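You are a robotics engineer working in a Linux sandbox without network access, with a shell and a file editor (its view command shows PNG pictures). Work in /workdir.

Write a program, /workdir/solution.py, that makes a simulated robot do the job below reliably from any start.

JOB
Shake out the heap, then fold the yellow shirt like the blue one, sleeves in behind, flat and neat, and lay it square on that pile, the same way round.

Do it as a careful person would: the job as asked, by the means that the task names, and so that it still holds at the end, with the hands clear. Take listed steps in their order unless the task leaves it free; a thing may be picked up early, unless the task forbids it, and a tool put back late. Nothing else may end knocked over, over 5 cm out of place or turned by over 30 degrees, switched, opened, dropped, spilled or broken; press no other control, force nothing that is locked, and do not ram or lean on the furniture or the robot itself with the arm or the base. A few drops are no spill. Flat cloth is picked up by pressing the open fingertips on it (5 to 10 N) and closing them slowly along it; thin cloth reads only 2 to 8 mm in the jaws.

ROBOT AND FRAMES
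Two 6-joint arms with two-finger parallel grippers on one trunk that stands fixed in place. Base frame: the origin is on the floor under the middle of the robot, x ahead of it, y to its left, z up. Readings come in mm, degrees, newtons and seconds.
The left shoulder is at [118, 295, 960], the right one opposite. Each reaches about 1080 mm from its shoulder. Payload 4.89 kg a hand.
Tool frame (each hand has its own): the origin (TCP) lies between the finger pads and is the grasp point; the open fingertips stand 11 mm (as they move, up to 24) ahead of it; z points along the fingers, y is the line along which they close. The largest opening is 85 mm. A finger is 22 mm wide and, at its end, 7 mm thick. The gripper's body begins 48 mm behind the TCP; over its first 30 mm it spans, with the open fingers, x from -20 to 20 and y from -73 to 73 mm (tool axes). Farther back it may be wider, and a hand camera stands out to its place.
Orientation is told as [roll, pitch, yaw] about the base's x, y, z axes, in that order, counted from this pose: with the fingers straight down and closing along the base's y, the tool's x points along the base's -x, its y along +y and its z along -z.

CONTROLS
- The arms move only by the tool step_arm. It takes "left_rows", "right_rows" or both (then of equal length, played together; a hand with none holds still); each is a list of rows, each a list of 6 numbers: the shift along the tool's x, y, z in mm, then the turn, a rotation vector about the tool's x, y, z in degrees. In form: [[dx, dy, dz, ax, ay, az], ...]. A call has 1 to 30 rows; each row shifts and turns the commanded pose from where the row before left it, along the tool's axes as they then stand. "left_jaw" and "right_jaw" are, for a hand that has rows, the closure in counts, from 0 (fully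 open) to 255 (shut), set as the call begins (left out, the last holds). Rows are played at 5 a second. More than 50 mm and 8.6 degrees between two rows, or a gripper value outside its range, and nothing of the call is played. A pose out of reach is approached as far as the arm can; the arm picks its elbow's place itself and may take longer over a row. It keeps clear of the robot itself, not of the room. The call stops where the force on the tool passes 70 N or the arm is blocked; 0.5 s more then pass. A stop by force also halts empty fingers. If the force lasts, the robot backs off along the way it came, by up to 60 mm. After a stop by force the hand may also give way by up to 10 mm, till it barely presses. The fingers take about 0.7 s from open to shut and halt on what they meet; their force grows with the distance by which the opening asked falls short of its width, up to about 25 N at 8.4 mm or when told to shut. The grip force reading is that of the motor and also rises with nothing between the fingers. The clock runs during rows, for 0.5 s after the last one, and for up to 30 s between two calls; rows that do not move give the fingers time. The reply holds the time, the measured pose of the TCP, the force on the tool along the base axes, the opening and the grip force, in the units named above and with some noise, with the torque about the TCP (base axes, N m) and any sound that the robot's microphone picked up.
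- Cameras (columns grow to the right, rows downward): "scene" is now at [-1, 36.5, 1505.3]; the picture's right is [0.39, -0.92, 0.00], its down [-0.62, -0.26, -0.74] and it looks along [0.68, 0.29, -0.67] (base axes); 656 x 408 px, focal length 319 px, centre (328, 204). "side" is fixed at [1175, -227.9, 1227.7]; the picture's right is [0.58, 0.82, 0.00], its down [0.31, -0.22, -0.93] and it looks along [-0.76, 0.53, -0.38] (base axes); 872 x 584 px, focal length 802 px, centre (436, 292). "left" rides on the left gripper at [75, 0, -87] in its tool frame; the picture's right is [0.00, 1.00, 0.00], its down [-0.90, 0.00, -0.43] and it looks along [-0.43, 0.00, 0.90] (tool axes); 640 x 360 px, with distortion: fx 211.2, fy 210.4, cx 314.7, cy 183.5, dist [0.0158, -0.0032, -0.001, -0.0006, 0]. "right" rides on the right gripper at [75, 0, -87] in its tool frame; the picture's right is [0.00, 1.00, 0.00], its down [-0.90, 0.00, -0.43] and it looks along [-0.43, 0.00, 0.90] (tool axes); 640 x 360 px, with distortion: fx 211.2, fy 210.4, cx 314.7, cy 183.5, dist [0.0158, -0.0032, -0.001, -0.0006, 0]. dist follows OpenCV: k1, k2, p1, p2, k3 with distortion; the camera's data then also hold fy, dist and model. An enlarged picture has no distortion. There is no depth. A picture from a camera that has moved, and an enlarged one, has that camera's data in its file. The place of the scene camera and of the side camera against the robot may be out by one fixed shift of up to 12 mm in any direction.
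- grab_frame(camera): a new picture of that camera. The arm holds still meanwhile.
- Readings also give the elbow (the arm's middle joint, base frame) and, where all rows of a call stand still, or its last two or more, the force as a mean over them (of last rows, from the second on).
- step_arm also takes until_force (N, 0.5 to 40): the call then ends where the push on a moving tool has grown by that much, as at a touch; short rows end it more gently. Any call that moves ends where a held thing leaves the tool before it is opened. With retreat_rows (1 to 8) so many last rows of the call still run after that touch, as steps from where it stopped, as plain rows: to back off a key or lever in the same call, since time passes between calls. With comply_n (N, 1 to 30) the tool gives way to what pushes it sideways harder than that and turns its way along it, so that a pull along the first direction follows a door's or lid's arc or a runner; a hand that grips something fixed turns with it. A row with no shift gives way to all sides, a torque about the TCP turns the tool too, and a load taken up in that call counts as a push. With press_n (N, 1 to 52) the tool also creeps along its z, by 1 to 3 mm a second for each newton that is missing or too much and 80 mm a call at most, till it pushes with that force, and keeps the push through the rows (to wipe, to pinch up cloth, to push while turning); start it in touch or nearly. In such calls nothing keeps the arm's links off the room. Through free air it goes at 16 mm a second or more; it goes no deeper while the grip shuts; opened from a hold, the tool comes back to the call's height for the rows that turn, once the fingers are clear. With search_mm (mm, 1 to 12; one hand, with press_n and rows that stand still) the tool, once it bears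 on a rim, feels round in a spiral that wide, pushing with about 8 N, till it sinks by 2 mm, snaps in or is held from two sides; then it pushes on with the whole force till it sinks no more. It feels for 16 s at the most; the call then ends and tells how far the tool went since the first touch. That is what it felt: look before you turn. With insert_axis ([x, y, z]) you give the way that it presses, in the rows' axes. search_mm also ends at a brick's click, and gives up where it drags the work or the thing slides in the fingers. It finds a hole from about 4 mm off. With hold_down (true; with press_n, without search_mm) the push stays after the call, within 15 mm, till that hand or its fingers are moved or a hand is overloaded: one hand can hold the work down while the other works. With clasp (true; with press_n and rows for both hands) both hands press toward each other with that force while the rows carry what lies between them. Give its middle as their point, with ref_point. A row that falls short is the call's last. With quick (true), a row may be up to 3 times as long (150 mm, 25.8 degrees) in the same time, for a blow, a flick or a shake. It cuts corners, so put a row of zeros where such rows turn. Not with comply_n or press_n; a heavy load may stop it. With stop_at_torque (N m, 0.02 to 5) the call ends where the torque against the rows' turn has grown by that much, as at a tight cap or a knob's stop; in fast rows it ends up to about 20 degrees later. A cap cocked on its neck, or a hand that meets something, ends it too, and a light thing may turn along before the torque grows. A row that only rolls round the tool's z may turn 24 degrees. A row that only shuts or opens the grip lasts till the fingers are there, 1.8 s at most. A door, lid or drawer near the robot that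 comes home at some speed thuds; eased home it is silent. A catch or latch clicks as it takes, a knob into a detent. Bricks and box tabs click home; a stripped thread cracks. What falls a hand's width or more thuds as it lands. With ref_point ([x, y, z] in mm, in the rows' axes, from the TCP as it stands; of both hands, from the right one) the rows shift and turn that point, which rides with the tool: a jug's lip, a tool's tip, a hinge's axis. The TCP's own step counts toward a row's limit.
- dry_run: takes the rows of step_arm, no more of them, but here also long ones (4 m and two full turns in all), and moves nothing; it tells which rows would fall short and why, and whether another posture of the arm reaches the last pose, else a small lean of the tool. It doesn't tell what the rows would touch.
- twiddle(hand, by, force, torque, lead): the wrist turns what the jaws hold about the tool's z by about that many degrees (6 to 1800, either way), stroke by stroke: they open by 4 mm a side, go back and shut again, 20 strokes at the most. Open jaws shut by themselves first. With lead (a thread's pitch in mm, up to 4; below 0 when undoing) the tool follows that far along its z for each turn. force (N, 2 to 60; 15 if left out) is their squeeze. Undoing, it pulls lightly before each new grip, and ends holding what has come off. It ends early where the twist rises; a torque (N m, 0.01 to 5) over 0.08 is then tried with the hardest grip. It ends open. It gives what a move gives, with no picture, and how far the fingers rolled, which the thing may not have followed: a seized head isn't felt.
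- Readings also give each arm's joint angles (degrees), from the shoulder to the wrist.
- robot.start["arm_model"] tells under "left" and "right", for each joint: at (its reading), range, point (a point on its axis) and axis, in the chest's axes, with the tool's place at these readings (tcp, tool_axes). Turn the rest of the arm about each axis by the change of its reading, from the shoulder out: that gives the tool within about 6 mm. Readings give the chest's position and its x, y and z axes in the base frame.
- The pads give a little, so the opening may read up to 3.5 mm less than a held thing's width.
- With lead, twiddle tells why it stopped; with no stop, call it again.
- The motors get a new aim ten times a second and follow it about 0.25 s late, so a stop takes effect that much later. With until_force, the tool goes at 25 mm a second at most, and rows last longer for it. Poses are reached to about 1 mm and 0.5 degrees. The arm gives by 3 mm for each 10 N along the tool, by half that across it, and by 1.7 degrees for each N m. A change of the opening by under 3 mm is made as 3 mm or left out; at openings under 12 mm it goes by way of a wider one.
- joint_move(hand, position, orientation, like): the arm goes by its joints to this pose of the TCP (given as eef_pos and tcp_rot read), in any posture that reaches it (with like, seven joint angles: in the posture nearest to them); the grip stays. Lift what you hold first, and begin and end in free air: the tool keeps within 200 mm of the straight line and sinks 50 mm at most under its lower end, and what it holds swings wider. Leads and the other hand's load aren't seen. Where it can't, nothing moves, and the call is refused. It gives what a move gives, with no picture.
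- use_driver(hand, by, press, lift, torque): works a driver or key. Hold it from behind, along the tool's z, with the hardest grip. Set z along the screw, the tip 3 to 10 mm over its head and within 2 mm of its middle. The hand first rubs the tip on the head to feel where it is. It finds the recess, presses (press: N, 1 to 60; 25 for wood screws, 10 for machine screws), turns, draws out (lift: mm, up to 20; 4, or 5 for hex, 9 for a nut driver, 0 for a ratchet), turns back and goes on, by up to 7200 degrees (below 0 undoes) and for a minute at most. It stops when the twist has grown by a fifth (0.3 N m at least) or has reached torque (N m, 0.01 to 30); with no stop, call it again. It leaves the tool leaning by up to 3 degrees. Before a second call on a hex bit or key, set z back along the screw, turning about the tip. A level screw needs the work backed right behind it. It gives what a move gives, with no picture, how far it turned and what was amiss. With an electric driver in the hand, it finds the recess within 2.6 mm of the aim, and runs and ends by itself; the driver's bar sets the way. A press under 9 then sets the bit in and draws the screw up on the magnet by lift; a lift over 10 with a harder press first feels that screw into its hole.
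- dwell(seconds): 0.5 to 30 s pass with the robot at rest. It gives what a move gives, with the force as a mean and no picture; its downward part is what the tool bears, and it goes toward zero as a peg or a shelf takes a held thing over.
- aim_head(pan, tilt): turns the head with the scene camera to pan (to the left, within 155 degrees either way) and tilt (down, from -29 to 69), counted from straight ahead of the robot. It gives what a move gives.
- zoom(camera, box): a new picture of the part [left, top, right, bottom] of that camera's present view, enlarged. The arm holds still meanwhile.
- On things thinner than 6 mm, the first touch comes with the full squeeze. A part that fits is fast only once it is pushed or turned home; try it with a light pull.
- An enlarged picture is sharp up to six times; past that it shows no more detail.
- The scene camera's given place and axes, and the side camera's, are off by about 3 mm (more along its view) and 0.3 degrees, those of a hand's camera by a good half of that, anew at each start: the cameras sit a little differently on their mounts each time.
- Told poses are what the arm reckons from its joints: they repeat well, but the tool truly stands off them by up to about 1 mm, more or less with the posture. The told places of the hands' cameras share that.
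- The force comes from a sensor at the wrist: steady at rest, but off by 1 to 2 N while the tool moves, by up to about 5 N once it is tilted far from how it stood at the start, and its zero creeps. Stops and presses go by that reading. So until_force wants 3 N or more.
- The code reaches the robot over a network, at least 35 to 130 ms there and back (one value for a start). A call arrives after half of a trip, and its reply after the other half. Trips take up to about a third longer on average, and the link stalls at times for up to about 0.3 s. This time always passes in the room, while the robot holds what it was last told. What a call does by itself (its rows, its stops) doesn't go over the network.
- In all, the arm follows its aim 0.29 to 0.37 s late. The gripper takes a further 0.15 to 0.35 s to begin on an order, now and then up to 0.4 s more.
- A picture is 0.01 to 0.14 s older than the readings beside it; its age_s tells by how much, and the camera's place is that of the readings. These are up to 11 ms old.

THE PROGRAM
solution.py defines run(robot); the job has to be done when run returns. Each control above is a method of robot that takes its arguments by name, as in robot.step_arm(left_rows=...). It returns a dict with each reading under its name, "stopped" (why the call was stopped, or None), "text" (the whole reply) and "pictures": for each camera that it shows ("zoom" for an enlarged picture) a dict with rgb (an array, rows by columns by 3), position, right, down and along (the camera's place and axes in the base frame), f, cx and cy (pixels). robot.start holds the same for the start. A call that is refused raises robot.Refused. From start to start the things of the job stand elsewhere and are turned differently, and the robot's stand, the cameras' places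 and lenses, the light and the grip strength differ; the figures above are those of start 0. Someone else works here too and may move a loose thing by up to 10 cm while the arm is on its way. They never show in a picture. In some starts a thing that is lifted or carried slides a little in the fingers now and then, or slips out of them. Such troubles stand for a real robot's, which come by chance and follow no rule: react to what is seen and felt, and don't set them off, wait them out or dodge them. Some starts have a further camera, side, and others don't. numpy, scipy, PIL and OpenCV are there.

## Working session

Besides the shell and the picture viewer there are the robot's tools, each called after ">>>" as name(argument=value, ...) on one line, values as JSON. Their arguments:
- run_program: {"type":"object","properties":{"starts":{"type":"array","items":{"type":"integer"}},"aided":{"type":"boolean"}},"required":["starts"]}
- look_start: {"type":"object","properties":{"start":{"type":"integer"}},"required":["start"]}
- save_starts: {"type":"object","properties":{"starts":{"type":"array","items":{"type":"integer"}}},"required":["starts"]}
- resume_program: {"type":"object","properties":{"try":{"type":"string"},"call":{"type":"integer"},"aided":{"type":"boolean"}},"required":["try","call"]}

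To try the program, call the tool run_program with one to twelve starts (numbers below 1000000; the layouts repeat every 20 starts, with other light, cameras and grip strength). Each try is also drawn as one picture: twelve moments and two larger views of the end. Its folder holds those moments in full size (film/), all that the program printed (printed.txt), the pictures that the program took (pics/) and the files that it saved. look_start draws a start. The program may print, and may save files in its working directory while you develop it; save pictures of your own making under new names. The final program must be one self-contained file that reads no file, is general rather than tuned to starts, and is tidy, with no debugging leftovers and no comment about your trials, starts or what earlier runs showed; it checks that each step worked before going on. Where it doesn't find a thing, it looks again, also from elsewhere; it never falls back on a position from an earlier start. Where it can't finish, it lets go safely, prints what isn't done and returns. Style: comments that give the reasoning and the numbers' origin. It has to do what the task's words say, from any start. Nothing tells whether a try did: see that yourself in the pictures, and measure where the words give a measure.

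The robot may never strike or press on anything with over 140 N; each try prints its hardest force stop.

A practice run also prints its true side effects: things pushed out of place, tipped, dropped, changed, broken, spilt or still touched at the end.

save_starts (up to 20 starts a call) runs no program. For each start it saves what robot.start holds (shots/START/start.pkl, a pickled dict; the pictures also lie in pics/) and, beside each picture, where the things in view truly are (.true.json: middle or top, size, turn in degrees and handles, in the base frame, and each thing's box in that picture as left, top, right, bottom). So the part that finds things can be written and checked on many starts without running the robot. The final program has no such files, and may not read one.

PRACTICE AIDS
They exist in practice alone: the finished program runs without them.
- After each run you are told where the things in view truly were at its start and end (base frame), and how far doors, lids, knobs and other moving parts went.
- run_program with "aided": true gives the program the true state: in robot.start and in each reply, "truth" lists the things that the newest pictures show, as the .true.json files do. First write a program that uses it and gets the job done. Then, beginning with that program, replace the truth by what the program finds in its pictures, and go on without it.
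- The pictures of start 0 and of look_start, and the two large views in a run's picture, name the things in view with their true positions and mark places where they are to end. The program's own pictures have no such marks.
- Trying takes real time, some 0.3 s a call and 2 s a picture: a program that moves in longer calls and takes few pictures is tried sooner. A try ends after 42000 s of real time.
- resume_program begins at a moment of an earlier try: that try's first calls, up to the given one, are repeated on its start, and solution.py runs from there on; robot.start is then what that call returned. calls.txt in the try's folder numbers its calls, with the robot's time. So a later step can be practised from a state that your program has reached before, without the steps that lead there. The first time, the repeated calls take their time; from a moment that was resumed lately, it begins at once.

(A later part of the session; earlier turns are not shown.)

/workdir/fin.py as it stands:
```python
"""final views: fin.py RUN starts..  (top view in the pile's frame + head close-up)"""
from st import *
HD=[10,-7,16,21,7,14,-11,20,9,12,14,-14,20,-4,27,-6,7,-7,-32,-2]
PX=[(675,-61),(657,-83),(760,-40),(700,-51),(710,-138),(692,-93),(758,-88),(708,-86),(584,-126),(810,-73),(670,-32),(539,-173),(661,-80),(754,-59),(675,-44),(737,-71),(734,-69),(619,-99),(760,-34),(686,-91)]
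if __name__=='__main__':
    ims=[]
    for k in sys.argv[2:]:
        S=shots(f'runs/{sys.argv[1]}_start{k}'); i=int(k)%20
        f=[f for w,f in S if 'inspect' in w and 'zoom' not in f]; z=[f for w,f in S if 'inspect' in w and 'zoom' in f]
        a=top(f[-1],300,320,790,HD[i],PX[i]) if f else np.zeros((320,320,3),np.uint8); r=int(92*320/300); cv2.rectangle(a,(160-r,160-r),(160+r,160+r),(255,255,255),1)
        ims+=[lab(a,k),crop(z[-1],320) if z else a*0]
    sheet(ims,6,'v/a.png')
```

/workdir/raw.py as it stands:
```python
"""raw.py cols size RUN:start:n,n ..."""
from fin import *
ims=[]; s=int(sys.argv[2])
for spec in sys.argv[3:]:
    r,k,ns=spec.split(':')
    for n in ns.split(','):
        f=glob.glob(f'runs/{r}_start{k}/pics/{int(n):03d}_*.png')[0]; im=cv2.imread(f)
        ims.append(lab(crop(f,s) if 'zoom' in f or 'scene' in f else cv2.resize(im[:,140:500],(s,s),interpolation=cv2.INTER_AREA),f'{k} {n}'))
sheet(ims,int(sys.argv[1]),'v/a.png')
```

```bash
cd /workdir && cat solution.py | sed -n 900,1300p
```

```text
    @staticmethod
    def lookout(hand, z):
        """Where a hand waits, with its camera on the hanging cloth at height z."""
        return ahead(pose(at_height(HANG, z), *TAKE[hand]), -140)

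    @staticmethod
    def holding(hand, point):
        return ahead(pose(point, *HOLD[hand]), TIPS)

    def spot_on_heap(self, attempt):
        """A place under the heap, well inside its outline and elsewhere at each attempt.
        It is on the pile only if the shirt lies there."""
        rig = self.rig
        near = self.overview(yellow, rig.table + 25)
        hand = "left" if near[1] > -20 else "right"
        cloth = Cloth(self.look_down(hand, near, -20 * SIDE[hand], 380), near)
        beside = rig.pile.distance(cloth.grid) > 0
        depth, ground = cloth.depth(cloth.mask & beside), rig.table
        on_pile = cloth.depth(cloth.mask & ~beside)
        if depth.max() < min(on_pile.max(), 35):
            depth, ground = on_pile, rig.pile.middle[2]
        inside = cloth.grid[depth >= min(depth.max() * .8, 35)]
        wanted = inside.mean(0) + min(attempt, 1) * 50 * level(100 * attempt)
        return at_height(inside[np.argmin(np.linalg.norm(inside - wanted, axis=1))], ground)

    def lift_heap(self, attempt):
        """Take the heap and hang it up. Returns the hand that has it."""
        rig, spot = self.rig, self.spot_on_heap(attempt)
        for hand in ("right", "left"):
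            grasp = rig.settle({hand: pose(spot + 22 * UP, heading_of(spot - shoulder(hand)))},
                               touching=True)[0]
            way = grasp and rig.plan({hand: [raised(ahead(grasp[hand], -60), 20), grasp[hand]]})
            if way:
                break
        else:
            raise Setback("the shirt lies out of reach")
        if attempt:  # by now it may lie too flat for a plain grasp
            self.pinch([{hand: raised(grasp[hand], -22)}], 42, 7)
        else:
            self.go({hand: way[hand][0]}, {hand: 42})
            rig.move(way, 120)
            rig.grip({hand: 0})
        if not rig.holds(hand):
            raise Setback("the fingers did not get the heap")
        free = OTHER[hand]
        stand = self.lookout(free, 1200)
        lifted = rig.plan({hand: [pose(at_height(.8 * spot + .2 * HANG, rig.table + 330),
                                       rig.aim[hand][3], 30)]})[hand]
        rig.move({hand: lifted + [self.holding(hand, HANG)],
                  free: [.7 * rig.aim[free] + .3 * stand, stand]}, 500, {free: WIDE}, smooth=5)
        return hand

    def take_lowest(self, holder):
        """The free hand takes the lowest end. Returns the hands' distance."""
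        rig, hand = self.rig, OTHER[holder]
        for attempt in range(5):
            head = rig.close_up([HANG + vec(0, y, z) for y in (-170, 170) for z in (-150, -850)])
            ends = hanging_ends(head, HANG)
            if not ends or not rig.holds(holder):
                return None
            end, width = lowest_end(head, rig.picture(hand), HANG)
            if end is None or end[2] > ends[0][0][2] + 110:
                rig.move({hand: [self.lookout(hand, max(ends[0][0][2], rig.table + 150))]}, 500)
                continue
            end[2] = max(end[2] + 10, rig.table + 135)  # the hand's camera needs that room
            if width > 58:  # two ends side by side: take one of them
                end += 38 * level(TAKE[hand][0] + 90 + 180 * attempt)
            # A cuff is 45 mm wide. Seen edge on, it reaches toward the palm, where it could jam.
            grasp = ahead(pose(end, *TAKE[hand]), np.interp(width, (25, 55), (10, 22)))
            rig.move(rig.plan({hand: [ahead(grasp, -70), grasp]}))
            rig.grip({hand: 0}, 6)
            if rig.holds(*HANDS):
                return norm((rig.aim[hand] - rig.aim[holder])[:3])
            rig.move({hand: [ahead(rig.aim[hand], -75), self.lookout(hand, end[2])]},
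                     jaws={hand: WIDE}, rest=3)
        return None

    def hand_over(self, holder, distance):
        """Let the cloth down onto the other hand, which then hangs it up."""
        rig, hand = self.rig, OTHER[holder]
        gap, side = min(.8 * distance, 300), SIDE[holder]
        top = self.holding(hand, vec(700, 200, 1330))
        low = pose(top[:3] + gap * vec(0, .9 * side, -.3), -50 * side, 45)
        rising, sinking = (rig.aim[hand] + top) / 2, (rig.aim[holder] + low) / 2
        sinking[:3] = rising[:3] + gap * vec(0, .75 * side, .6)
        rig.move(rig.plan({hand: [rising, top], holder: [sinking, low]}), 450)
        rig.grip({holder: WIDE}, 3)
        away, stand = ahead(rig.aim[holder], -90), self.lookout(holder, rig.table + 160)
        rig.move({hand: [raised(top, 40), self.holding(hand, at_height(HANG, 1400)),
                         self.holding(hand, HANG)],
                  holder: [away, .6 * away + .4 * stand, stand]}, 520, smooth=7)

    def take_cuffs(self, attempt):
        """Returns the span from cuff to cuff, which is about 700 mm. No other two points of
        the shirt lie over 640 mm apart."""
        holder = self.lift_heap(attempt)
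        for _ in range(4):
            span = self.take_lowest(holder)
            if not span:
                break
            if span > 640:
                return span
            self.hand_over(holder, span)
            holder = OTHER[holder]
        raise Setback("the cuffs were not caught")

    # ---- shaking out

    @staticmethod
    def cuff_stop(middle, span, slope=0, lean=45):
        """The hands `span` apart, the left one higher by `slope` degrees."""
        half = span / 2 * vec(0, *level(slope)[:2])
        return {"left": pose(middle + half, -35, lean), "right": pose(middle - half, 50, lean)}

    def matched(self, stops):
        """The hands' ways through the stops, with each camera on the side where it is now."""
        return {hand: np.array(way) if abs(nearest(way[0][3] - self.rig.aim[hand][3], 0)) < 90
                else half_turned(np.array(way)) for hand, way in by_hand(stops).items()}

    def carry(self, stops, speed, down=False, **options):
        """Move what the hands hold through the stops, and make sure they still have it.
        Where it is put `down`, the last stop keeps its tilt if it can."""
        ways = self.matched(stops)
        ways = down and self.rig.plan(ways, [len(stops) - 1]) or self.rig.plan(ways)
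        arrived = self.rig.move(ways, speed, **options)
        if not self.rig.holds(*stops[0]):
            raise Setback("the shirt slipped out of the fingers")
        if not arrived:
            raise Setback("a hand was stopped on its way")

    def snap(self, middle, span, sways):
        """Let the shirt sag and snap it taut, once for each sway along x."""
        rig, stops = self.rig, []
        for sway in sways:
            stops += [self.cuff_stop(middle + vec(share * sway, 0, z), span - slack)
                      for share, z, slack in ((0, 0, 110), (-.8, -50, 220), (-.8, -50, 220),
                                              (0, 25, 0), (.8, 25, 0))]
        stops += [self.cuff_stop(middle, span)] * 2
        rig.play({hand: np.array(way) for hand, way in by_hand(stops).items()}, quick=True)
        if not rig.holds(*HANDS):
            raise Setback("the shirt slipped out of the fingers")

    def shake_out(self, span):
        """Spread the sleeves and shake till the body hangs free. It may have come to
        ride on the line of the sleeves; then tipping that line the other way throws it off."""
        rig, middle = self.rig, vec(690, 200, 1230)
        upright = 90 * np.sign(rig.aim["left"][2] - rig.aim["right"][2])
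        start, end, stops = dict(rig.aim), self.cuff_stop(middle, span), []
        for share in (.25, .5, .75):
            centre = (1 - share) * (start["left"] + start["right"])[:3] / 2 + share * middle
            stops.append(self.cuff_stop(centre, .96 * span, (1 - share) * upright))
            for hand in HANDS:
                stops[-1][hand][3:] = ((1 - share) * start[hand] + share * end[hand])[3:]
        self.carry(stops + [end], 400)
        for attempt in range(5):
            if attempt and attempt % 2 == 0:
                self.carry([self.cuff_stop(middle - vec(0, 120, 0) * share, .97 * span,
                                           -.8 * share * upright, 45 + 30 * share)
                            for share in (.33, .67, 1, .67, .33, 0)], 450, smooth=2)
                upright = -upright
            self.snap(middle, span, (70, -70, 70, 70) if attempt else (40, -40))
            view = rig.close_up([middle + vec(0, y, z) for y in (-300, 300) for z in (20, -420)])
            if hem_hangs_free(view, rig.aim["left"][:3], rig.aim["right"][:3]):
                return
        raise Setback("the body stayed wound round the sleeves")

    def lay_by_cuffs(self, span):
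        """Touch the hem down and draw the body out from it, away from the robot."""
        rig = self.rig
        # Half the span and the pile's half width to its left, so that no sleeve lands on it.
        spot = vec(max(rig.edge + 30, 520), max(rig.pile.middle[1] + 410, 280), rig.table)
        self.carry([self.cuff_stop(spot + vec(x, 0, z), span - slack, lean=lean)
                    for x, z, slack, lean in ((10, 440, 20, 45), (10, 340, 20, 45),
                                              (290, 130, 30, 30), (380, 80, 190, 0))],
                   330, smooth=3)
        self.flick_off(HANDS)
        if self.pluck():
            raise Setback("a cuff caught in the gripper")
        self.hem = Frame(spot + vec(100, 0, 0), 0)

    def flick_off(self, hands):
        """Open, flick off what may cling to a finger, and rise straight."""
        rig = self.rig
        rig.grip(dict.fromkeys(hands, WIDE), 3)
        rig.play({hand: np.array([rig.aim[hand] + pose((0, SIDE[hand] * y, z)) for y, z in
                                  ((-25, 45), (35, 10), (-25, 60), (35, 25), (0, 110))])
                  for hand in hands}, quick=True)

    # ---- after a setback

    def let_down(self):
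        """The higher of the hands that still have the shirt lets it down on the free part of
        the table, and both step aside."""
        rig = self.rig
        holders = sorted(filter(rig.holds, HANDS), key=lambda hand: -rig.aim[hand][2])
        if holders and rig.pile:
            hand, free = holders[0], OTHER[holders[0]]
            rig.grip({free: WIDE}, 3)
            spot = self.beside_pile(max(rig.edge + 200, 650), 130, 220, 300)
            over = pose(spot + 480 * UP, heading_of(spot - shoulder(hand)), 30)
            away = ahead(rig.aim[free], -60) + pose((0, 60 * SIDE[free], 30))
            rig.move(rig.plan({free: [away], hand: [raised(rig.aim[hand], 15)]}))
            self.go(rig.settle({hand: over})[0] or {hand: over})
            rig.move(rig.plan({hand: [pose(spot + 70 * UP, over[3])]}), 300)
            self.flick_off([hand])
        self.go({}, both(WIDE))

    def pluck(self):
        """Cloth that has caught in an open gripper hangs from its palm, 48 mm behind the TCP.
        The other hand takes it just below, and this one draws back. Tells if there was any."""
        rig = self.rig
        for hand, free in OTHER.items():
            if cloth_at_palm(rig.picture(hand), rig.aim[hand]):
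                break
        else:
            return False
        top = ahead(pose(HANG - 220 * UP, HOLD[hand][0], 50), TIPS + 48)
        grasp = ahead(pose(HANG - 400 * UP, *TAKE[free]), TIPS)
        rig.move(rig.plan({hand: [raised(rig.aim[hand], 150), top],
                           free: [rig.aim[free], self.lookout(free, 1100)]}), 400, smooth=7)
        rig.move(rig.plan({free: [ahead(grasp, -90), grasp]}))
        rig.grip({free: 0}, 6)
        rig.move(rig.plan({hand: [self.holding(hand, HANG)]}), 40, until_force=30)
        return True

    def put_down(self):
        """Get the shirt out of both hands and onto the table."""
        for attempt in range(3):
            self.let_down()
            if attempt == 2 or not (self.rig.pile and self.pluck()):
                return

    # ---- pinching and letting go

    @staticmethod
    def on_cloth(stop, surface, opening):
        """The stop at the height at which its lowest edge just meets `surface`."""
        lean, tilt = np.abs(np.radians(stop[4:]))
        return raised(stop, surface - stop[2] + FINGER / 2 * np.sin(lean)
                      + (opening / 2 + 7) * np.sin(tilt) - swing_back(opening) * np.cos(lean))

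    def pinch(self, stops, opening, layers, least=.6):
        """Press the open fingertips on the cloth at the first stop and shut them along it,
        with the wrists so that the other stops can follow. A layer lies 1.3 mm thick. A hand
        that has less than `least` in its jaws tries again, wider and harder."""
        rig = self.rig
        ways = (rig.plan(by_hand(stops), touching=[0], empty=True)
                or rig.plan(by_hand(stops[:1]), touching=[0], empty=True))
        if not ways:
            raise Setback("the shirt lies out of reach")

        def above(height, hands):
            return {hand: self.on_cloth(ways[hand][0], ways[hand][0][2] + 1.3 * layers + height,
                                        opening) for hand in hands}

        hands = list(ways)
        self.go(above(22, hands), dict.fromkeys(hands, opening))
        for force, enough in ((7, least), (10, .6)):
            rig.move(by_hand([above(-2, hands)]), 60, pressing=True)
            rig.play({hand: np.array([rig.aim[hand]] * 2) for hand in hands},
                     dict.fromkeys(hands, 0), press_n=force)
            hands = [hand for hand in hands if rig.opening(hand) < enough]
            if not hands:
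                return
            opening += 14
            rig.move(by_hand([above(22, hands)]), 60)
            rig.grip(dict.fromkeys(hands, opening), 2)
        raise Setback("the cloth could not be pinched")

    def let_go(self, opening, slide, hands=HANDS):
        """Open a little, slide off the cloth low down, which strokes its edge flat, and rise."""
        rig = self.rig
        rig.grip(dict.fromkeys(hands, opening), 2)
        ways = {hand: [rig.aim[hand] + pose(slide + 4 * UP),
                       rig.aim[hand] + pose(1.2 * slide + 60 * UP)] for hand in hands}
        rig.move(ways if rig.clear(rig.tracks(ways, 150)) else rig.plan(ways), 150)

    @staticmethod
    def pair(middle, facing, span, trail=0.0, slope=0.0, splay=0.0, lean=0.0):
        """Both hands on a line that lies across `facing`, closing across that line. The tips
        are swung toward `facing` by `trail` degrees, and the left hand is higher by `slope`."""
        across, rise, _ = span / 2 * level(slope)
        half = across * level(facing + 90) + rise * UP
        return {hand: pose(middle + SIDE[hand] * half, facing + 90,
                           slope + lean - SIDE[hand] * splay, -trail) for hand in HANDS}

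    def look_at(self, point, height):
        cloth = Cloth(self.look_down("left", point, 0, height), point)
        self.follow_pile()
        return cloth

    def beside_pile(self, x, half_width, gap, limit=20):
        """The place on the table at this x that is farthest to the right while a line
        along x through it stays clear of the pile."""
        line = np.linspace(-1, 1, 15)[:, None] * vec(half_width, 0, 0)
        place = vec(x, 500, self.rig.table)
        while place[1] > limit and self.rig.pile.distance(place + line).min() > gap:
            place[1] -= 5
        return place

    # ---- laying it out face up

    def find_hem(self, cloth):
        """Set the frame on the hem's corners. Returns its width, which is about 260 mm."""
        right, left = cloth.end_corners(self.hem.heading + 180)
        width = norm(left - right)
        if not 190 < width < 330:
            raise Setback("the hem did not come to lie straight")
        self.hem = Frame(at_height((left + right) / 2, self.rig.table),
                         nearest(heading_of(left - right) - 90, 0))
        return width

    def hang_by_hem(self):
        """Returns the hands' distance, and whether the shirt's front faces the robot."""
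        rig = self.rig
        self.width = self.find_hem(self.look_at(self.hem.at(60, 0, 2), 430))
        hem, span, show = self.hem, self.width - 36, vec(700, 220, rig.table + 540)
        facing = nearest(hem.heading, -45, 180)
        # The fingers' full width just comes onto the hem, 18 mm in from each corner.
        self.pinch([self.pair(hem.at(11), facing, span),
                    self.pair(show, 0, span, 45),
                    self.pair(show - vec(100, 0, 400), 80 * (facing > -45), span)], 34, 2)
        self.carry([self.pair(hem.at(11, 0, 40), facing, span),
                    self.pair(hem.at(90, 0, 260), facing, span),
                    self.pair((hem.at(90, 0, 380) + show) / 2 - vec(50, 0, 0), .6 * facing, span),
                    self.pair(show, 0, span)], 420, smooth=4, rest=2)
        left, right = rig.aim["left"][:3], rig.aim["right"][:3]
        view = rig.close_up([left + vec(0, 150, 0), right - vec(0, 150, 540)])
        mask, plain = hanging_sheet(view, left, right)
        drop = drop_of(mask)
        # The print on the chest is about 4000 mm2; the back is plain.
        printed = 9 * np.sum(opened(mask & ~plain, 3)[:, 40:100])
        if not 1.3 < drop / self.width < 2.1:  # the body's length, up to that with the sleeves
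            raise Setback("the shirt did not hang straight from its hem")
        return span, printed > 900

    def lay_crosswise(self, span):
        """Put the hem down a quarter turn round, where the hands can change corners."""
        self.hem = hem = Frame(self.beside_pile(max(self.rig.edge + 135, 600), 130, 66), 88)
        self.carry([self.pair(hem.at(150, 20, 520), 45, span),
                    self.pair(hem.at(230, 0, 430), 62, span, 15),
                    self.pair(hem.at(250, 0, 270), 80, span, 15),
                    self.pair(hem.at(50, 0, 45), hem.heading, span),
                    self.pair(hem.at(12, 0, 12), hem.heading, span)], 380, smooth=3)
        self.let_go(36, -10 * level(hem.heading))

    def lay_face_up(self, slant):
        """Hang the shirt by its hem and draw it out toward the robot, back first. It hangs
        askew by `slant` degrees, so that the right sleeve falls clear of its shoulder."""
        rig = self.rig
        for turns in range(3):
            span, face_down = self.hang_by_hem()
            if not face_down:
                break
            self.lay_crosswise(span)
        else:
            raise Setback("the shirt could not be turned face up")
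        # A pinch that goes down as it was taken opens by itself. One that has been turned
        # over stays curled unless the fingers trail.
        last = 42 if turns else 0
        hem = Frame(vec(max(rig.edge + 15, 510), 330, rig.table), -4)
        track = hem.moved(10, 0, -slant)
        for run in range(500, 300, -20):  # the longest draw that the arms can reach
            stops = [self.pair(track.at(share * run, 0, z), hem.heading - turn * slant, span,
                               trail, slope * slant)
                     for share, z, turn, slope, trail in (
                         (.9, 510, 1, 1, 55), (1, 430, 1, 1, 55), (.72, 240, .5, .85, 40),
                         (.27, 55, 0, .3, max(last, 20)), (0, 10, 0, 0, last))]
            if rig.plan(self.matched(stops)):
                break
        self.carry(stops[:1], 330, smooth=4)
        self.carry(stops[1:], 300, down=True, smooth=3)
        self.let_go(30, -30 * level(hem.heading))
        self.hem = hem

    def find_fold_line(self):
        """Where the line of the first fold meets the hem and the shoulder; None if that
        shoulder is hidden by its sleeve."""
        cloth = self.look_at(self.hem.at(220, 40, 3), 470)
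        self.find_hem(cloth)
        corner = cloth.end_corners(self.hem.heading + 180)[0]
        hem = self.hem.moved(0, self.hem.local(corner)[1] - self.width / 2)
        neck, misfit = cloth.neck(hem, self.width)
        top = np.interp(self.half, *Cloth.NECKLINE.T[::-1])
        beyond = cloth.ends(neck, self.half + vec(-20, 0, 10))[1] - top
        # A clear shoulder fits to about 1.5 mm and slopes as NECKLINE does.
        if misfit > 3.5 or abs(beyond - (8, 0, -5)).max() > 10:
            return None
        # The fold comes to lie some 8 mm inside the line of the pinches.
        line = self.half + 4
        return hem.at(cloth.ends(hem, [line])[0, 0], line), neck.at(top - 2, line)

    # ---- folding
    # Cloth hangs straight down from a hand and then lies flat. So to leave a fold where it
    # belongs, the hand goes up and down at 45 degrees; on an arc it would roll the fold on.

    def tauten(self, middle, facing, span, trail):
        """Part the hands till the cloth between them pulls; returns their distance. 1.5 N
        keep the sag of a shirt that weighs under 1 N to 20 mm."""
        def pull():
            forces = [vec(*self.rig.reading[hand + "_ft_force"]) for hand in HANDS]
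```

```bash
cd /workdir && cat solution.py | sed -n 1300,1670p
```

```text
            forces = [vec(*self.rig.reading[hand + "_ft_force"]) for hand in HANDS]
            return (forces[1] - forces[0]) @ level(facing + 90) / 2

        slack = pull()
        for more in (12, 20, 28, 36, 44, 52):
            self.carry([self.pair(middle, facing, span + more, trail)], 60, rest=2)
            if pull() - slack > 1.3:
                return span + more
        raise Setback("the fingers did not get hem and shoulder")

    def fold_first_side(self, bottom, top):
        """Hung from the fold's line, the side and its sleeve fall in behind the back. Drawn
        out toward the robot, the shirt then lies face down with them on top."""
        rig = self.rig
        line = Frame((bottom + top) / 2, heading_of(top - bottom) - 90)
        span = norm(top - bottom) - FINGER - 7
        x = max(rig.edge + 35, 535)
        corner = self.beside_pile(x + 110, 110, 66) - vec(110, 0, 0)
        end = Frame(corner + vec(0, 14 + span / 2, 0), 0)
        # The lower sleeve touches down 90 mm toward the hem, so that it lies at its own slope.
        hang = end.at(300, 80, 535)
        # Front and back, both doubled, read 3.1 to 4.5 mm; held by less, the hem hangs crooked.
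        self.pinch([self.pair(line.origin, line.heading, span), self.pair(hang, 0, span, 30)],
                   30, 2, least=3.05)
        self.carry([self.pair(line.at(0, 0, 40), line.heading, span),
                    self.pair(line.at(-60, 0, 300), .9 * line.heading, span + 2),
                    self.pair(line.at(-60, -40, 490), line.heading / 2, span + 2, 15),
                    self.pair(hang, 0, span - 8, 30)], 330, smooth=4, rest=2)
        span = self.tauten(hang, 0, span, 30)
        for run in range(490, 380, -15):
            stops = [self.pair(end.at(*place), 0, span, trail) for place, trail in (
                ((run - 30, 90, 515), 60), ((run, 90, 455), 60), ((275, 0, 230), 45),
                ((65, 0, 40), 44), ((0, 0, 13), 44))]
            if rig.plan(self.matched(stops)):
                break
        self.carry(stops, 300, down=True, smooth=2)
        self.let_go(24, vec(-32, 0, 0))
        self.length = span + 25
        self.hem = Frame(corner + vec(self.half - 10, 0, 0), 90)

    def fold_second_side(self):
        """The sleeve draws its side over, while the other hand brings the hem's corner. It is
        taken a little beyond its middle, so that the cuff trails and comes to lie on top."""
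        cloth = self.look_at(self.hem.at(self.length / 2, 130, 5), 500)
        stations = np.linspace(.14, .84, 15) * self.length
        fold = squared(self.hem, stations, cloth.sides(self.hem, stations)[0])
        fold = fold.moved(np.median(cloth.ends(fold, range(60, 160, 20))[0]), 2 * self.half + 2)
        longest, sleeve = np.max(fold.local(cloth.points), axis=1)
        bow = np.ptp(cloth.ends(fold, [-160, -5])[0])  # under 10 mm on a straight hem
        if not .5 < sleeve / self.length < 1.05 or bow > 23:
            raise Setback("the first side did not fold as it should")
        if longest / 2 > self.rig.pile.length + 15:  # too long for the pile when folded in half
            raise Setback("the first sleeve sticks out past the collar")
        reach = min(1.68 * self.half, sleeve - 35)  # so it ends 30 mm short of the first fold
        middle = cloth.ends(fold, [reach])[1, 0] - 32  # the sleeve is 65 mm wide there
        corner = cloth.sides(fold, [18])[1, 0] - 7
        # It goes a little toward the collar, to keep its bulk out of the last fold.
        flap, line = np.clip(corner, 30, 70), middle + 15
        stops = [{"left": pose(fold.at(*left), fold.heading),
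                  "right": pose(fold.at(17, right, z), fold.heading, 0, -trail)}
                 for left, right, z, trail in (
                     ((middle, reach, 0), corner, 0, 0),
                     ((line, .72 * reach, .3 * reach), .65 * flap, .6 * flap, 0),
                     ((line, 0, reach), .2 * flap, flap + 2, 15),
                     ((line, -.53 * reach, .55 * reach), -.55 * flap, .7 * flap + 3, 30),
                     ((line, -reach, 26), -.9 * flap, 14, 40))]
        self.pinch(stops, 30, 2)
        self.carry(stops[1:], 200, down=True, smooth=2)
        self.let_go(24, 14 * level(fold.heading + 90))
        self.hem = fold.moved(0, -self.half)

    def measure_strip(self, length, height):
        """Square the frame to the edge of the first fold, which is the straight one.
        Returns the cloth and its width."""
        cloth = self.look_at(self.hem.at(length / 2, 0, height), 420)
        first, last = np.median(cloth.ends(self.hem, range(-40, 41, 20)), axis=1)
        hem, stations = self.hem.moved(first), np.linspace(.1, .84, 17) * (last - first)
        hem = squared(hem, stations, cloth.sides(hem, stations)[0])
        width = min(np.percentile(cloth.sides(hem, stations)[1], 35), 2 * self.half - 6)
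        self.hem = hem.moved(np.median(cloth.ends(hem, range(40, 141, 20))[0]), width / 2)
        return cloth, width

    def tuck_in(self):
        """Turn in whatever still sticks out on the second side, be it a cuff or the side
        itself. Returns the cloth as it then lies, and its width."""
        for attempt in range(3):
            cloth, width = self.measure_strip(self.length, 8)
            fold = self.hem.moved(0, width / 2)
            along, right = fold.local(cloth.points)
            out = right.max()
            if out < 16 or attempt == 2:  # the task allows 15 mm
                break
            place = np.clip(np.median(along[right > out - 6]), 16, self.length - 30)
            # A flap of under 30 mm would spring back, so a shorter one is taken deeper.
            flap = max(out - 8, 28)
            stops = [{"left": pose(fold.at(place, x, z), fold.heading, 0, -trail)}
                     for x, z, trail in ((out - 10, 0, 0), (.6 * out - 8, .6 * flap + 4, 0),
                                         (0, flap + 10, 15), (-.6 * flap, .6 * flap + 16, 30),
                                         (out - 8 - 2 * flap, 20, 35))]
            self.pinch(stops, 30, 2)
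            self.carry(stops[1:], 200, down=True, smooth=2)
            self.let_go(24, 12 * level(fold.heading + 90), ["left"])
        return cloth, width

    @staticmethod
    def shoulders(cloth, hem, width):
        """The frame between the strip's shoulders."""
        top = np.median(cloth.ends(hem, range(-40, 41, 20))[1])
        stations = top - np.linspace(40, 110, 8)
        edge = squared(hem, stations, cloth.sides(hem, stations)[0])
        edge = Frame(edge.at(top - 40), (edge.heading + hem.heading) / 2)
        width = min(width, cloth.sides(edge, [-10])[1, 0])
        return edge.moved(cloth.ends(edge, [20, width - 20])[1].mean(), width / 2)

    def fold_in_half(self, cloth, width):
        """Take the hem to the shoulders. First the strip is drawn toward the pile, which
        brings the shoulders into the right arm's reach."""
        rig, hem = self.rig, self.hem
        length = hem.local(self.shoulders(cloth, hem, width).origin)[0]
        left, right = cloth.sides(hem, [22])[:, 0]
        span, facing, inset = min(right - left - 44, 150), hem.heading - 180, 13
        places = (left + right) / 2 + vec(-span, span) / 2
        near, far = (hem.at(along + inset, place)
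                     for along, place in zip(cloth.ends(hem, places)[0], places))
        askew = nearest(heading_of(far - near) - 90, facing)
        drawn = hem.moved(-np.clip(hem.at(length)[1] - 310, 60, 160))
        # The round of the fold takes up 20 mm more than a sharp one would.
        half = length / 2 - 12 - inset
        stops = [self.pair((near + far) / 2, askew, span),
                 self.pair((near + far) / 2 + 45 * UP, askew, span),
                 self.pair(drawn.at(50, 0, 120), askew, span, -20),
                 self.pair(drawn.at(length / 2 - 5, 0, half), facing, span)]
        self.pinch(stops + [self.pair(drawn.at(length - 30, 0, 26), facing, span)], 30, 3)
        self.carry(stops[1:], 180, smooth=2)
        # From the top of the way, a look shows where the shoulders have got to.
        cloth = Cloth(rig.picture("right"), drawn.at(length, 0, 8))
        top = self.shoulders(cloth, drawn, width)
        if norm(top.origin - drawn.at(length)) > 60:
            top = drawn.moved(length)
        end = top.moved(-inset - 2)
        # Folding mirrors a slanting hem.
        facing = 2 * (top.heading - 180) - (askew + top.heading - hem.heading)
        self.carry([self.pair(end.at(-back, 0, z), facing, span, trail) for back, z, trail in (
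            (half - 30, half - 2, 15), (35, 55, 25), (0, 14, 42))],
            180, smooth=2)
        self.let_go(30, 55 * level(top.heading))
        self.hem, self.length = top.moved(-length / 2), length

    # ---- onto the pile

    def slide(self, frames):
        """Press the open fingertips on the packet and slide it through these frames. They grip
        the cloth better than the table does."""
        rig = self.rig
        stops = [self.pair(frame.at(0, 0, 8), frame.heading - 180, 110, splay=12)
                 for frame in frames]
        ways = rig.plan(by_hand(stops), touching=range(len(stops)), empty=True)
        if not ways:
            raise Setback("the shirt lies out of reach")
        self.go({hand: raised(way[0], 55) for hand, way in ways.items()}, both(50))
        rig.move({hand: way[:1] for hand, way in ways.items()}, 90, pressing=True)
        rig.play({hand: np.array([rig.aim[hand]] * 4) for hand in HANDS}, press_n=6)
        rig.move({hand: [raised(stop, rig.aim[hand][2] - stop[2]) for stop in way[1:]]
                  for hand, way in ways.items()}, 110, smooth=2, pressing=True)
        rig.move({hand: [raised(rig.aim[hand], 55)] for hand in HANDS}, 150)

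    def measure_packet(self):
        """Square the frame to the edge of the last fold, and centre it on the far half.
        Returns the width there."""
        cloth = self.look_at(self.hem.at(self.length / 4, 0, 15), 420)
        across = self.hem.moved(0, np.median(self.hem.local(cloth.points)[1]), 90)
        stations = np.arange(-56, 57, 8.)
        fold = squared(across, stations, cloth.sides(across, stations)[0]).moved(0, 0, -90)
        left, right = np.median(cloth.sides(fold, np.linspace(.25, .37, 5) * self.length), axis=1)
        self.hem = fold.moved(0, (left + right) / 2)
        if cloth.area > 1.3 * self.rig.pile.length * self.rig.pile.width:
            raise Setback("the shirt did not stay folded in half")
        return right - left

    def bring_to_edge(self):
        """A pinch from above gets the upper layers only. So the packet is slid till hem and
        shoulders stand out over the table's edge, where fingers can get under them. A half
        is 0.43 of the length or more, so 0.39 on the table leaves 14 mm of hem to take; a
        longer overhang would droop and be doubled under. Returns the packet's width."""
        rig, kept = self.rig, .39 * self.length
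        for _ in range(4):
            width = self.measure_packet()
            askew = nearest(self.hem.heading, 180) - 180
            if -9 < self.hem.origin[0] - rig.edge - kept < 7 and abs(askew) < 5:
                return width
            middle, x = self.hem.moved(80), rig.edge + kept - 80
            askew *= 1.04  # the packet lags a little behind the fingers
            end = Frame(self.beside_pile(x, 85, width / 2 + 14, 40), middle.heading - askew)
            # It turns on the way, while there is still room beside the pile.
            turned = Frame(end.origin + min(abs(askew), 45) * vec(.8, 1, 0), end.heading)
            start = Frame(at_height(middle.origin, rig.table), middle.heading)
            self.slide([start, Frame((start.origin + turned.origin) / 2, start.heading - askew / 2),
                        turned, end])
            self.hem = end.moved(-80)
        raise Setback("the folded shirt could not be slid to the table's edge")

    def clamp(self, rim, span):
        """Bring the lower fingers up under the overhang, then shut the jaws round them. The
        flatter the hands lie the better; to keep the left wrist off its arm's base, both may
        have to lean to the right. Returns their trail, splay and lean."""
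        rig = self.rig
        for trail, splay, lean in sorted(
                itertools.product(range(25, 51, 5), (15, 9), range(0, 31, 5)),
                key=lambda angles: .45 * angles[2] - angles[0]):
            if rig.settle(self.pair(rim.at(-14, 0, -12), 0, span, trail, 0, splay, lean))[1] == 0:
                break
        else:
            raise Setback("the table's edge is out of reach")

        def lower_tips(opening, *places):
            """The ways on which the lower fingertips pass these (x, z) from the edge."""
            forward, up, _ = opening / 2 * level(trail)
            ways = by_hand([self.pair(rim.at(x + forward, 0, z + up), 0, span, trail, 0, splay,
                                      lean) for x, z in places])
            return {hand: [ahead(stop, swing_back(opening)) for stop in way]
                    for hand, way in ways.items()}

        # As low as the upper fingers allow: they stay 16 mm over the table.
        low = max(16 - WIDE * np.sin(np.radians(trail)), -38)
        self.go({hand: way[0] for hand, way in lower_tips(WIDE, (70, 75)).items()}, both(WIDE))
        rig.move(lower_tips(WIDE, (-45, 60), (-55, 25)))
        for last_try in (False, True):
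            rig.move(lower_tips(WIDE, (-55, low + 7), (-25, low), (-11, low)), 90)
            rig.move(lower_tips(WIDE, (-9, -12), (-5, 8)), 70)
            for opening, x in ((56, -4), (28, -2), (0, 2)):
                rig.move(lower_tips(max(opening, 8), (x, 8)), 60, both(opening), wait=1,
                         rest=0 if opening else 2, pressing=True)
            # Shoulder and hem read 4 to 8 mm together, a shoulder alone 3.
            if last_try or sum(map(rig.opening, HANDS)) > 7.8:
                break
            rig.move(lower_tips(8, (-12, 8)), 60)  # draw it out farther
            rig.move(lower_tips(WIDE, (-25, 8), (-55, 8)), 60, both(WIDE))
        if not rig.holds(*HANDS):
            raise Setback("the fingers did not get the folded shirt")
        return trail, splay, lean

    def lift_packet(self):
        """Held through shoulders and hem, the packet hangs as a shut pouch that keeps the
        sleeves in. Returns the hands' distance, and that from the fingertips to the fold."""
        rig = self.rig
        span = np.clip(self.bring_to_edge() - 38, 112, 150)  # outside the collar's 100 mm
        rim = Frame(vec(rig.edge, self.hem.at(.3 * self.length)[1], rig.table), 0)
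        held = self.hem.origin[0] - rig.edge + 3
        self.find_pile(rig.pile.middle)
        steep, splay, lean = self.clamp(rim, span)
        high = rim.at(max(held, 560 - rig.edge), -30, held + 110)
        # The hands part by 8 mm, which draws the collar smooth.
        self.carry([self.pair(point, 0, span + more, trail, 0, splay, lean)
                    for point, more, trail in ((rim.at(18, 0, 50), 0, .8 * steep),
                                               (rim.at(held - 35, 0, held), 4, 15), (high, 8, 5))],
                   200, smooth=4, rest=1)
        view = rig.close_up([high + vec(0, 170, 30), high - vec(0, 170, 330)])
        mask, _ = hanging_sheet(view, rig.aim["left"][:3], rig.aim["right"][:3])
        if drop_of(mask) > 1.55 * held:
            raise Setback("the folded shirt fell open in the air")
        return span + 8, held

    def lay_on_pile(self, span, held):
        """Drawn out over the pile from the fold to the collar, the shirt turns face up. A look
        before letting go shows if it has to be lifted and laid again."""
        rig = self.rig
        self.follow_pile()
        pile = Frame(rig.pile.middle, rig.pile.heading)
        # The fold ends 4 mm inside the edge. It touches down 14 mm early, to be drawn straight.
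        end, near = pile.moved(held - rig.pile.length / 2 + 4), -held - 14

        def hold(frame, along, z, trail=0):
            """Far out, a hand trails less. To lean outward instead would stretch the collar,
            which buckles when it is let go."""
            choices = by_hand([self.pair(frame.at(along, 0, z), frame.heading, span, less, 0, 15)
                               for less in range(trail, 31, 5)])
            return {hand: poses[np.argmax(Postures(hand, np.array(poses)).easy)]
                    for hand, poses in choices.items()}

        high = (rig.aim["left"] + rig.aim["right"])[:3] / 2
        coming = [hold(Frame((high + end.at(near, 0, held + 60)) / 2, end.heading / 2), 0, 0)]
        for attempt in range(3):
            way = [hold(end, *stop) for stop in (
                (near - 5, held + 40), (near, held - 4), (near + .45 * held, .72 * held, -15),
                (-18, 48, -30), (0, 22, -30))]
            self.carry(coming + way[:1], 200, smooth=4)
            self.carry(way[1:], 150, smooth=2)
            along, right, turn = misplacement(self.view_of_pile(), self.from_head)
            if attempt == 2 or (max(abs(along), abs(right)) < 7 and abs(turn) < 3.5):
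                break
            shirt, coming = pile.moved(along, right, turn), way[-2:0:-1]
            end = pile.moved(*shirt.local(end.origin), end.heading - shirt.heading)
        # The rear fingers pass over all that was in the jaws and stroke it down.
        rig.grip(both(36), 2)
        rig.move(rig.plan(self.matched([hold(end, 72, 20), hold(end, 78, 80)])), 150)

    def pat_flat(self):
        """The sleeves have sunk into the fold and keep it round. Pats down to 12 mm, which
        take under 10 N, settle them; a stroke would drag the shirt or the pile along."""
        rig = self.rig
        pile = Frame(rig.pile.middle, rig.pile.heading)
        stops = [self.pair(pile.at(along, right, z), pile.heading, 104, splay=12)
                 for along, right in ((-55, -18), (-55, 18), (-25, 18), (-25, -18))
                 for z in (58, 12, 58)]
        ways = rig.plan(by_hand(stops), touching=range(len(stops)), empty=True)
        if ways:
            self.go({hand: way[0] for hand, way in ways.items()}, both(30))
            for first in range(0, len(stops), 3):
                rig.move({hand: way[max(first - 1, 0):first + 2] for hand, way in ways.items()},
                         130, rest=1, pressing=True)
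            rig.move({hand: way[-1:] for hand, way in ways.items()}, 130)

    def inspect(self):
        """Look at the result and take the hands away."""
        view = self.look_down("right", self.rig.pile.middle, 20, 350)
        self.go({})
        fault = fault_on_pile(view, self.rig.pile)
        if fault:
            raise Setback(fault)

    # ---- all in order

    def fold_and_stack(self):
        self.half = self.rig.pile.width / 2 + 4  # the round of a side fold takes up 4 mm
        for slant in (10, 18, 14):
            self.lay_face_up(slant)
            line = self.find_fold_line()
            if line:
                break
        else:
            raise Setback("the shoulder did not come to lie clear")
        self.fold_first_side(*line)
        self.fold_second_side()
        self.fold_in_half(*self.tuck_in())
        self.lay_on_pile(*self.lift_packet())
        self.pat_flat()
        self.inspect()

    def attempt(self, number):
        if not self.rig.pile:
            self.survey()
        self.follow_pile()
        span = self.take_cuffs(number)
        self.shake_out(span)
        self.follow_pile()
        self.lay_by_cuffs(span)
        self.fold_and_stack()


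def run(robot):
    """Whatever goes wrong, the shirt is a heap again at worst, so the job begins afresh."""
    job = Job(robot)
    for number in range(7):
        try:
            job.attempt(number)
            print("The yellow shirt lies folded on the pile.")
            return
        except (Setback, robot.Refused) as setback:
            print(f"Setback: {setback}.")
        try:
            job.put_down()
        except (Setback, robot.Refused):
            job.rig.grip(both(WIDE))
        if job.rig.reading["clock"] > 960:  # an attempt takes four minutes
            break
    print("Not done: the yellow shirt does not lie neatly folded on the pile.")
```

```bash
cd /workdir && export OMP_NUM_THREADS=1 && python3 raw.py 4 400 031:4009:151,166,170,182 031:4031:147,156,170,175,186 031:4002:108,120,130,144,153,164; cat runs/031_start4001/calls.txt | sed -n 45,75p | cut -c1-200
```

```text
45 71.4 s zoom
46 71.4 s grab_frame
47 72.8 s step_arm
48 79.5 s step_arm
49 81.4 s step_arm
50 81.4 s zoom
51 81.5 s grab_frame
52 82.8 s step_arm
53 89.5 s step_arm
54 91.4 s step_arm
55 91.4 s zoom
56 91.5 s grab_frame
57 92.8 s step_arm
58 99.5 s step_arm
59 102.0 s step_arm
60 103.9 s step_arm
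61 105.2 s step_arm
62 107.5 s step_arm
63 109.6 s step_arm
64 112.8 s step_arm
65 114.5 s step_arm
66 116.9 s step_arm
67 116.9 s grab_frame
68 117.0 s grab_frame
69 117.0 s zoom
70 118.9 s step_arm
71 118.9 s grab_frame
72 121.5 s step_arm
73 121.6 s grab_frame
74 124.4 s step_arm
75 125.5 s step_arm
```

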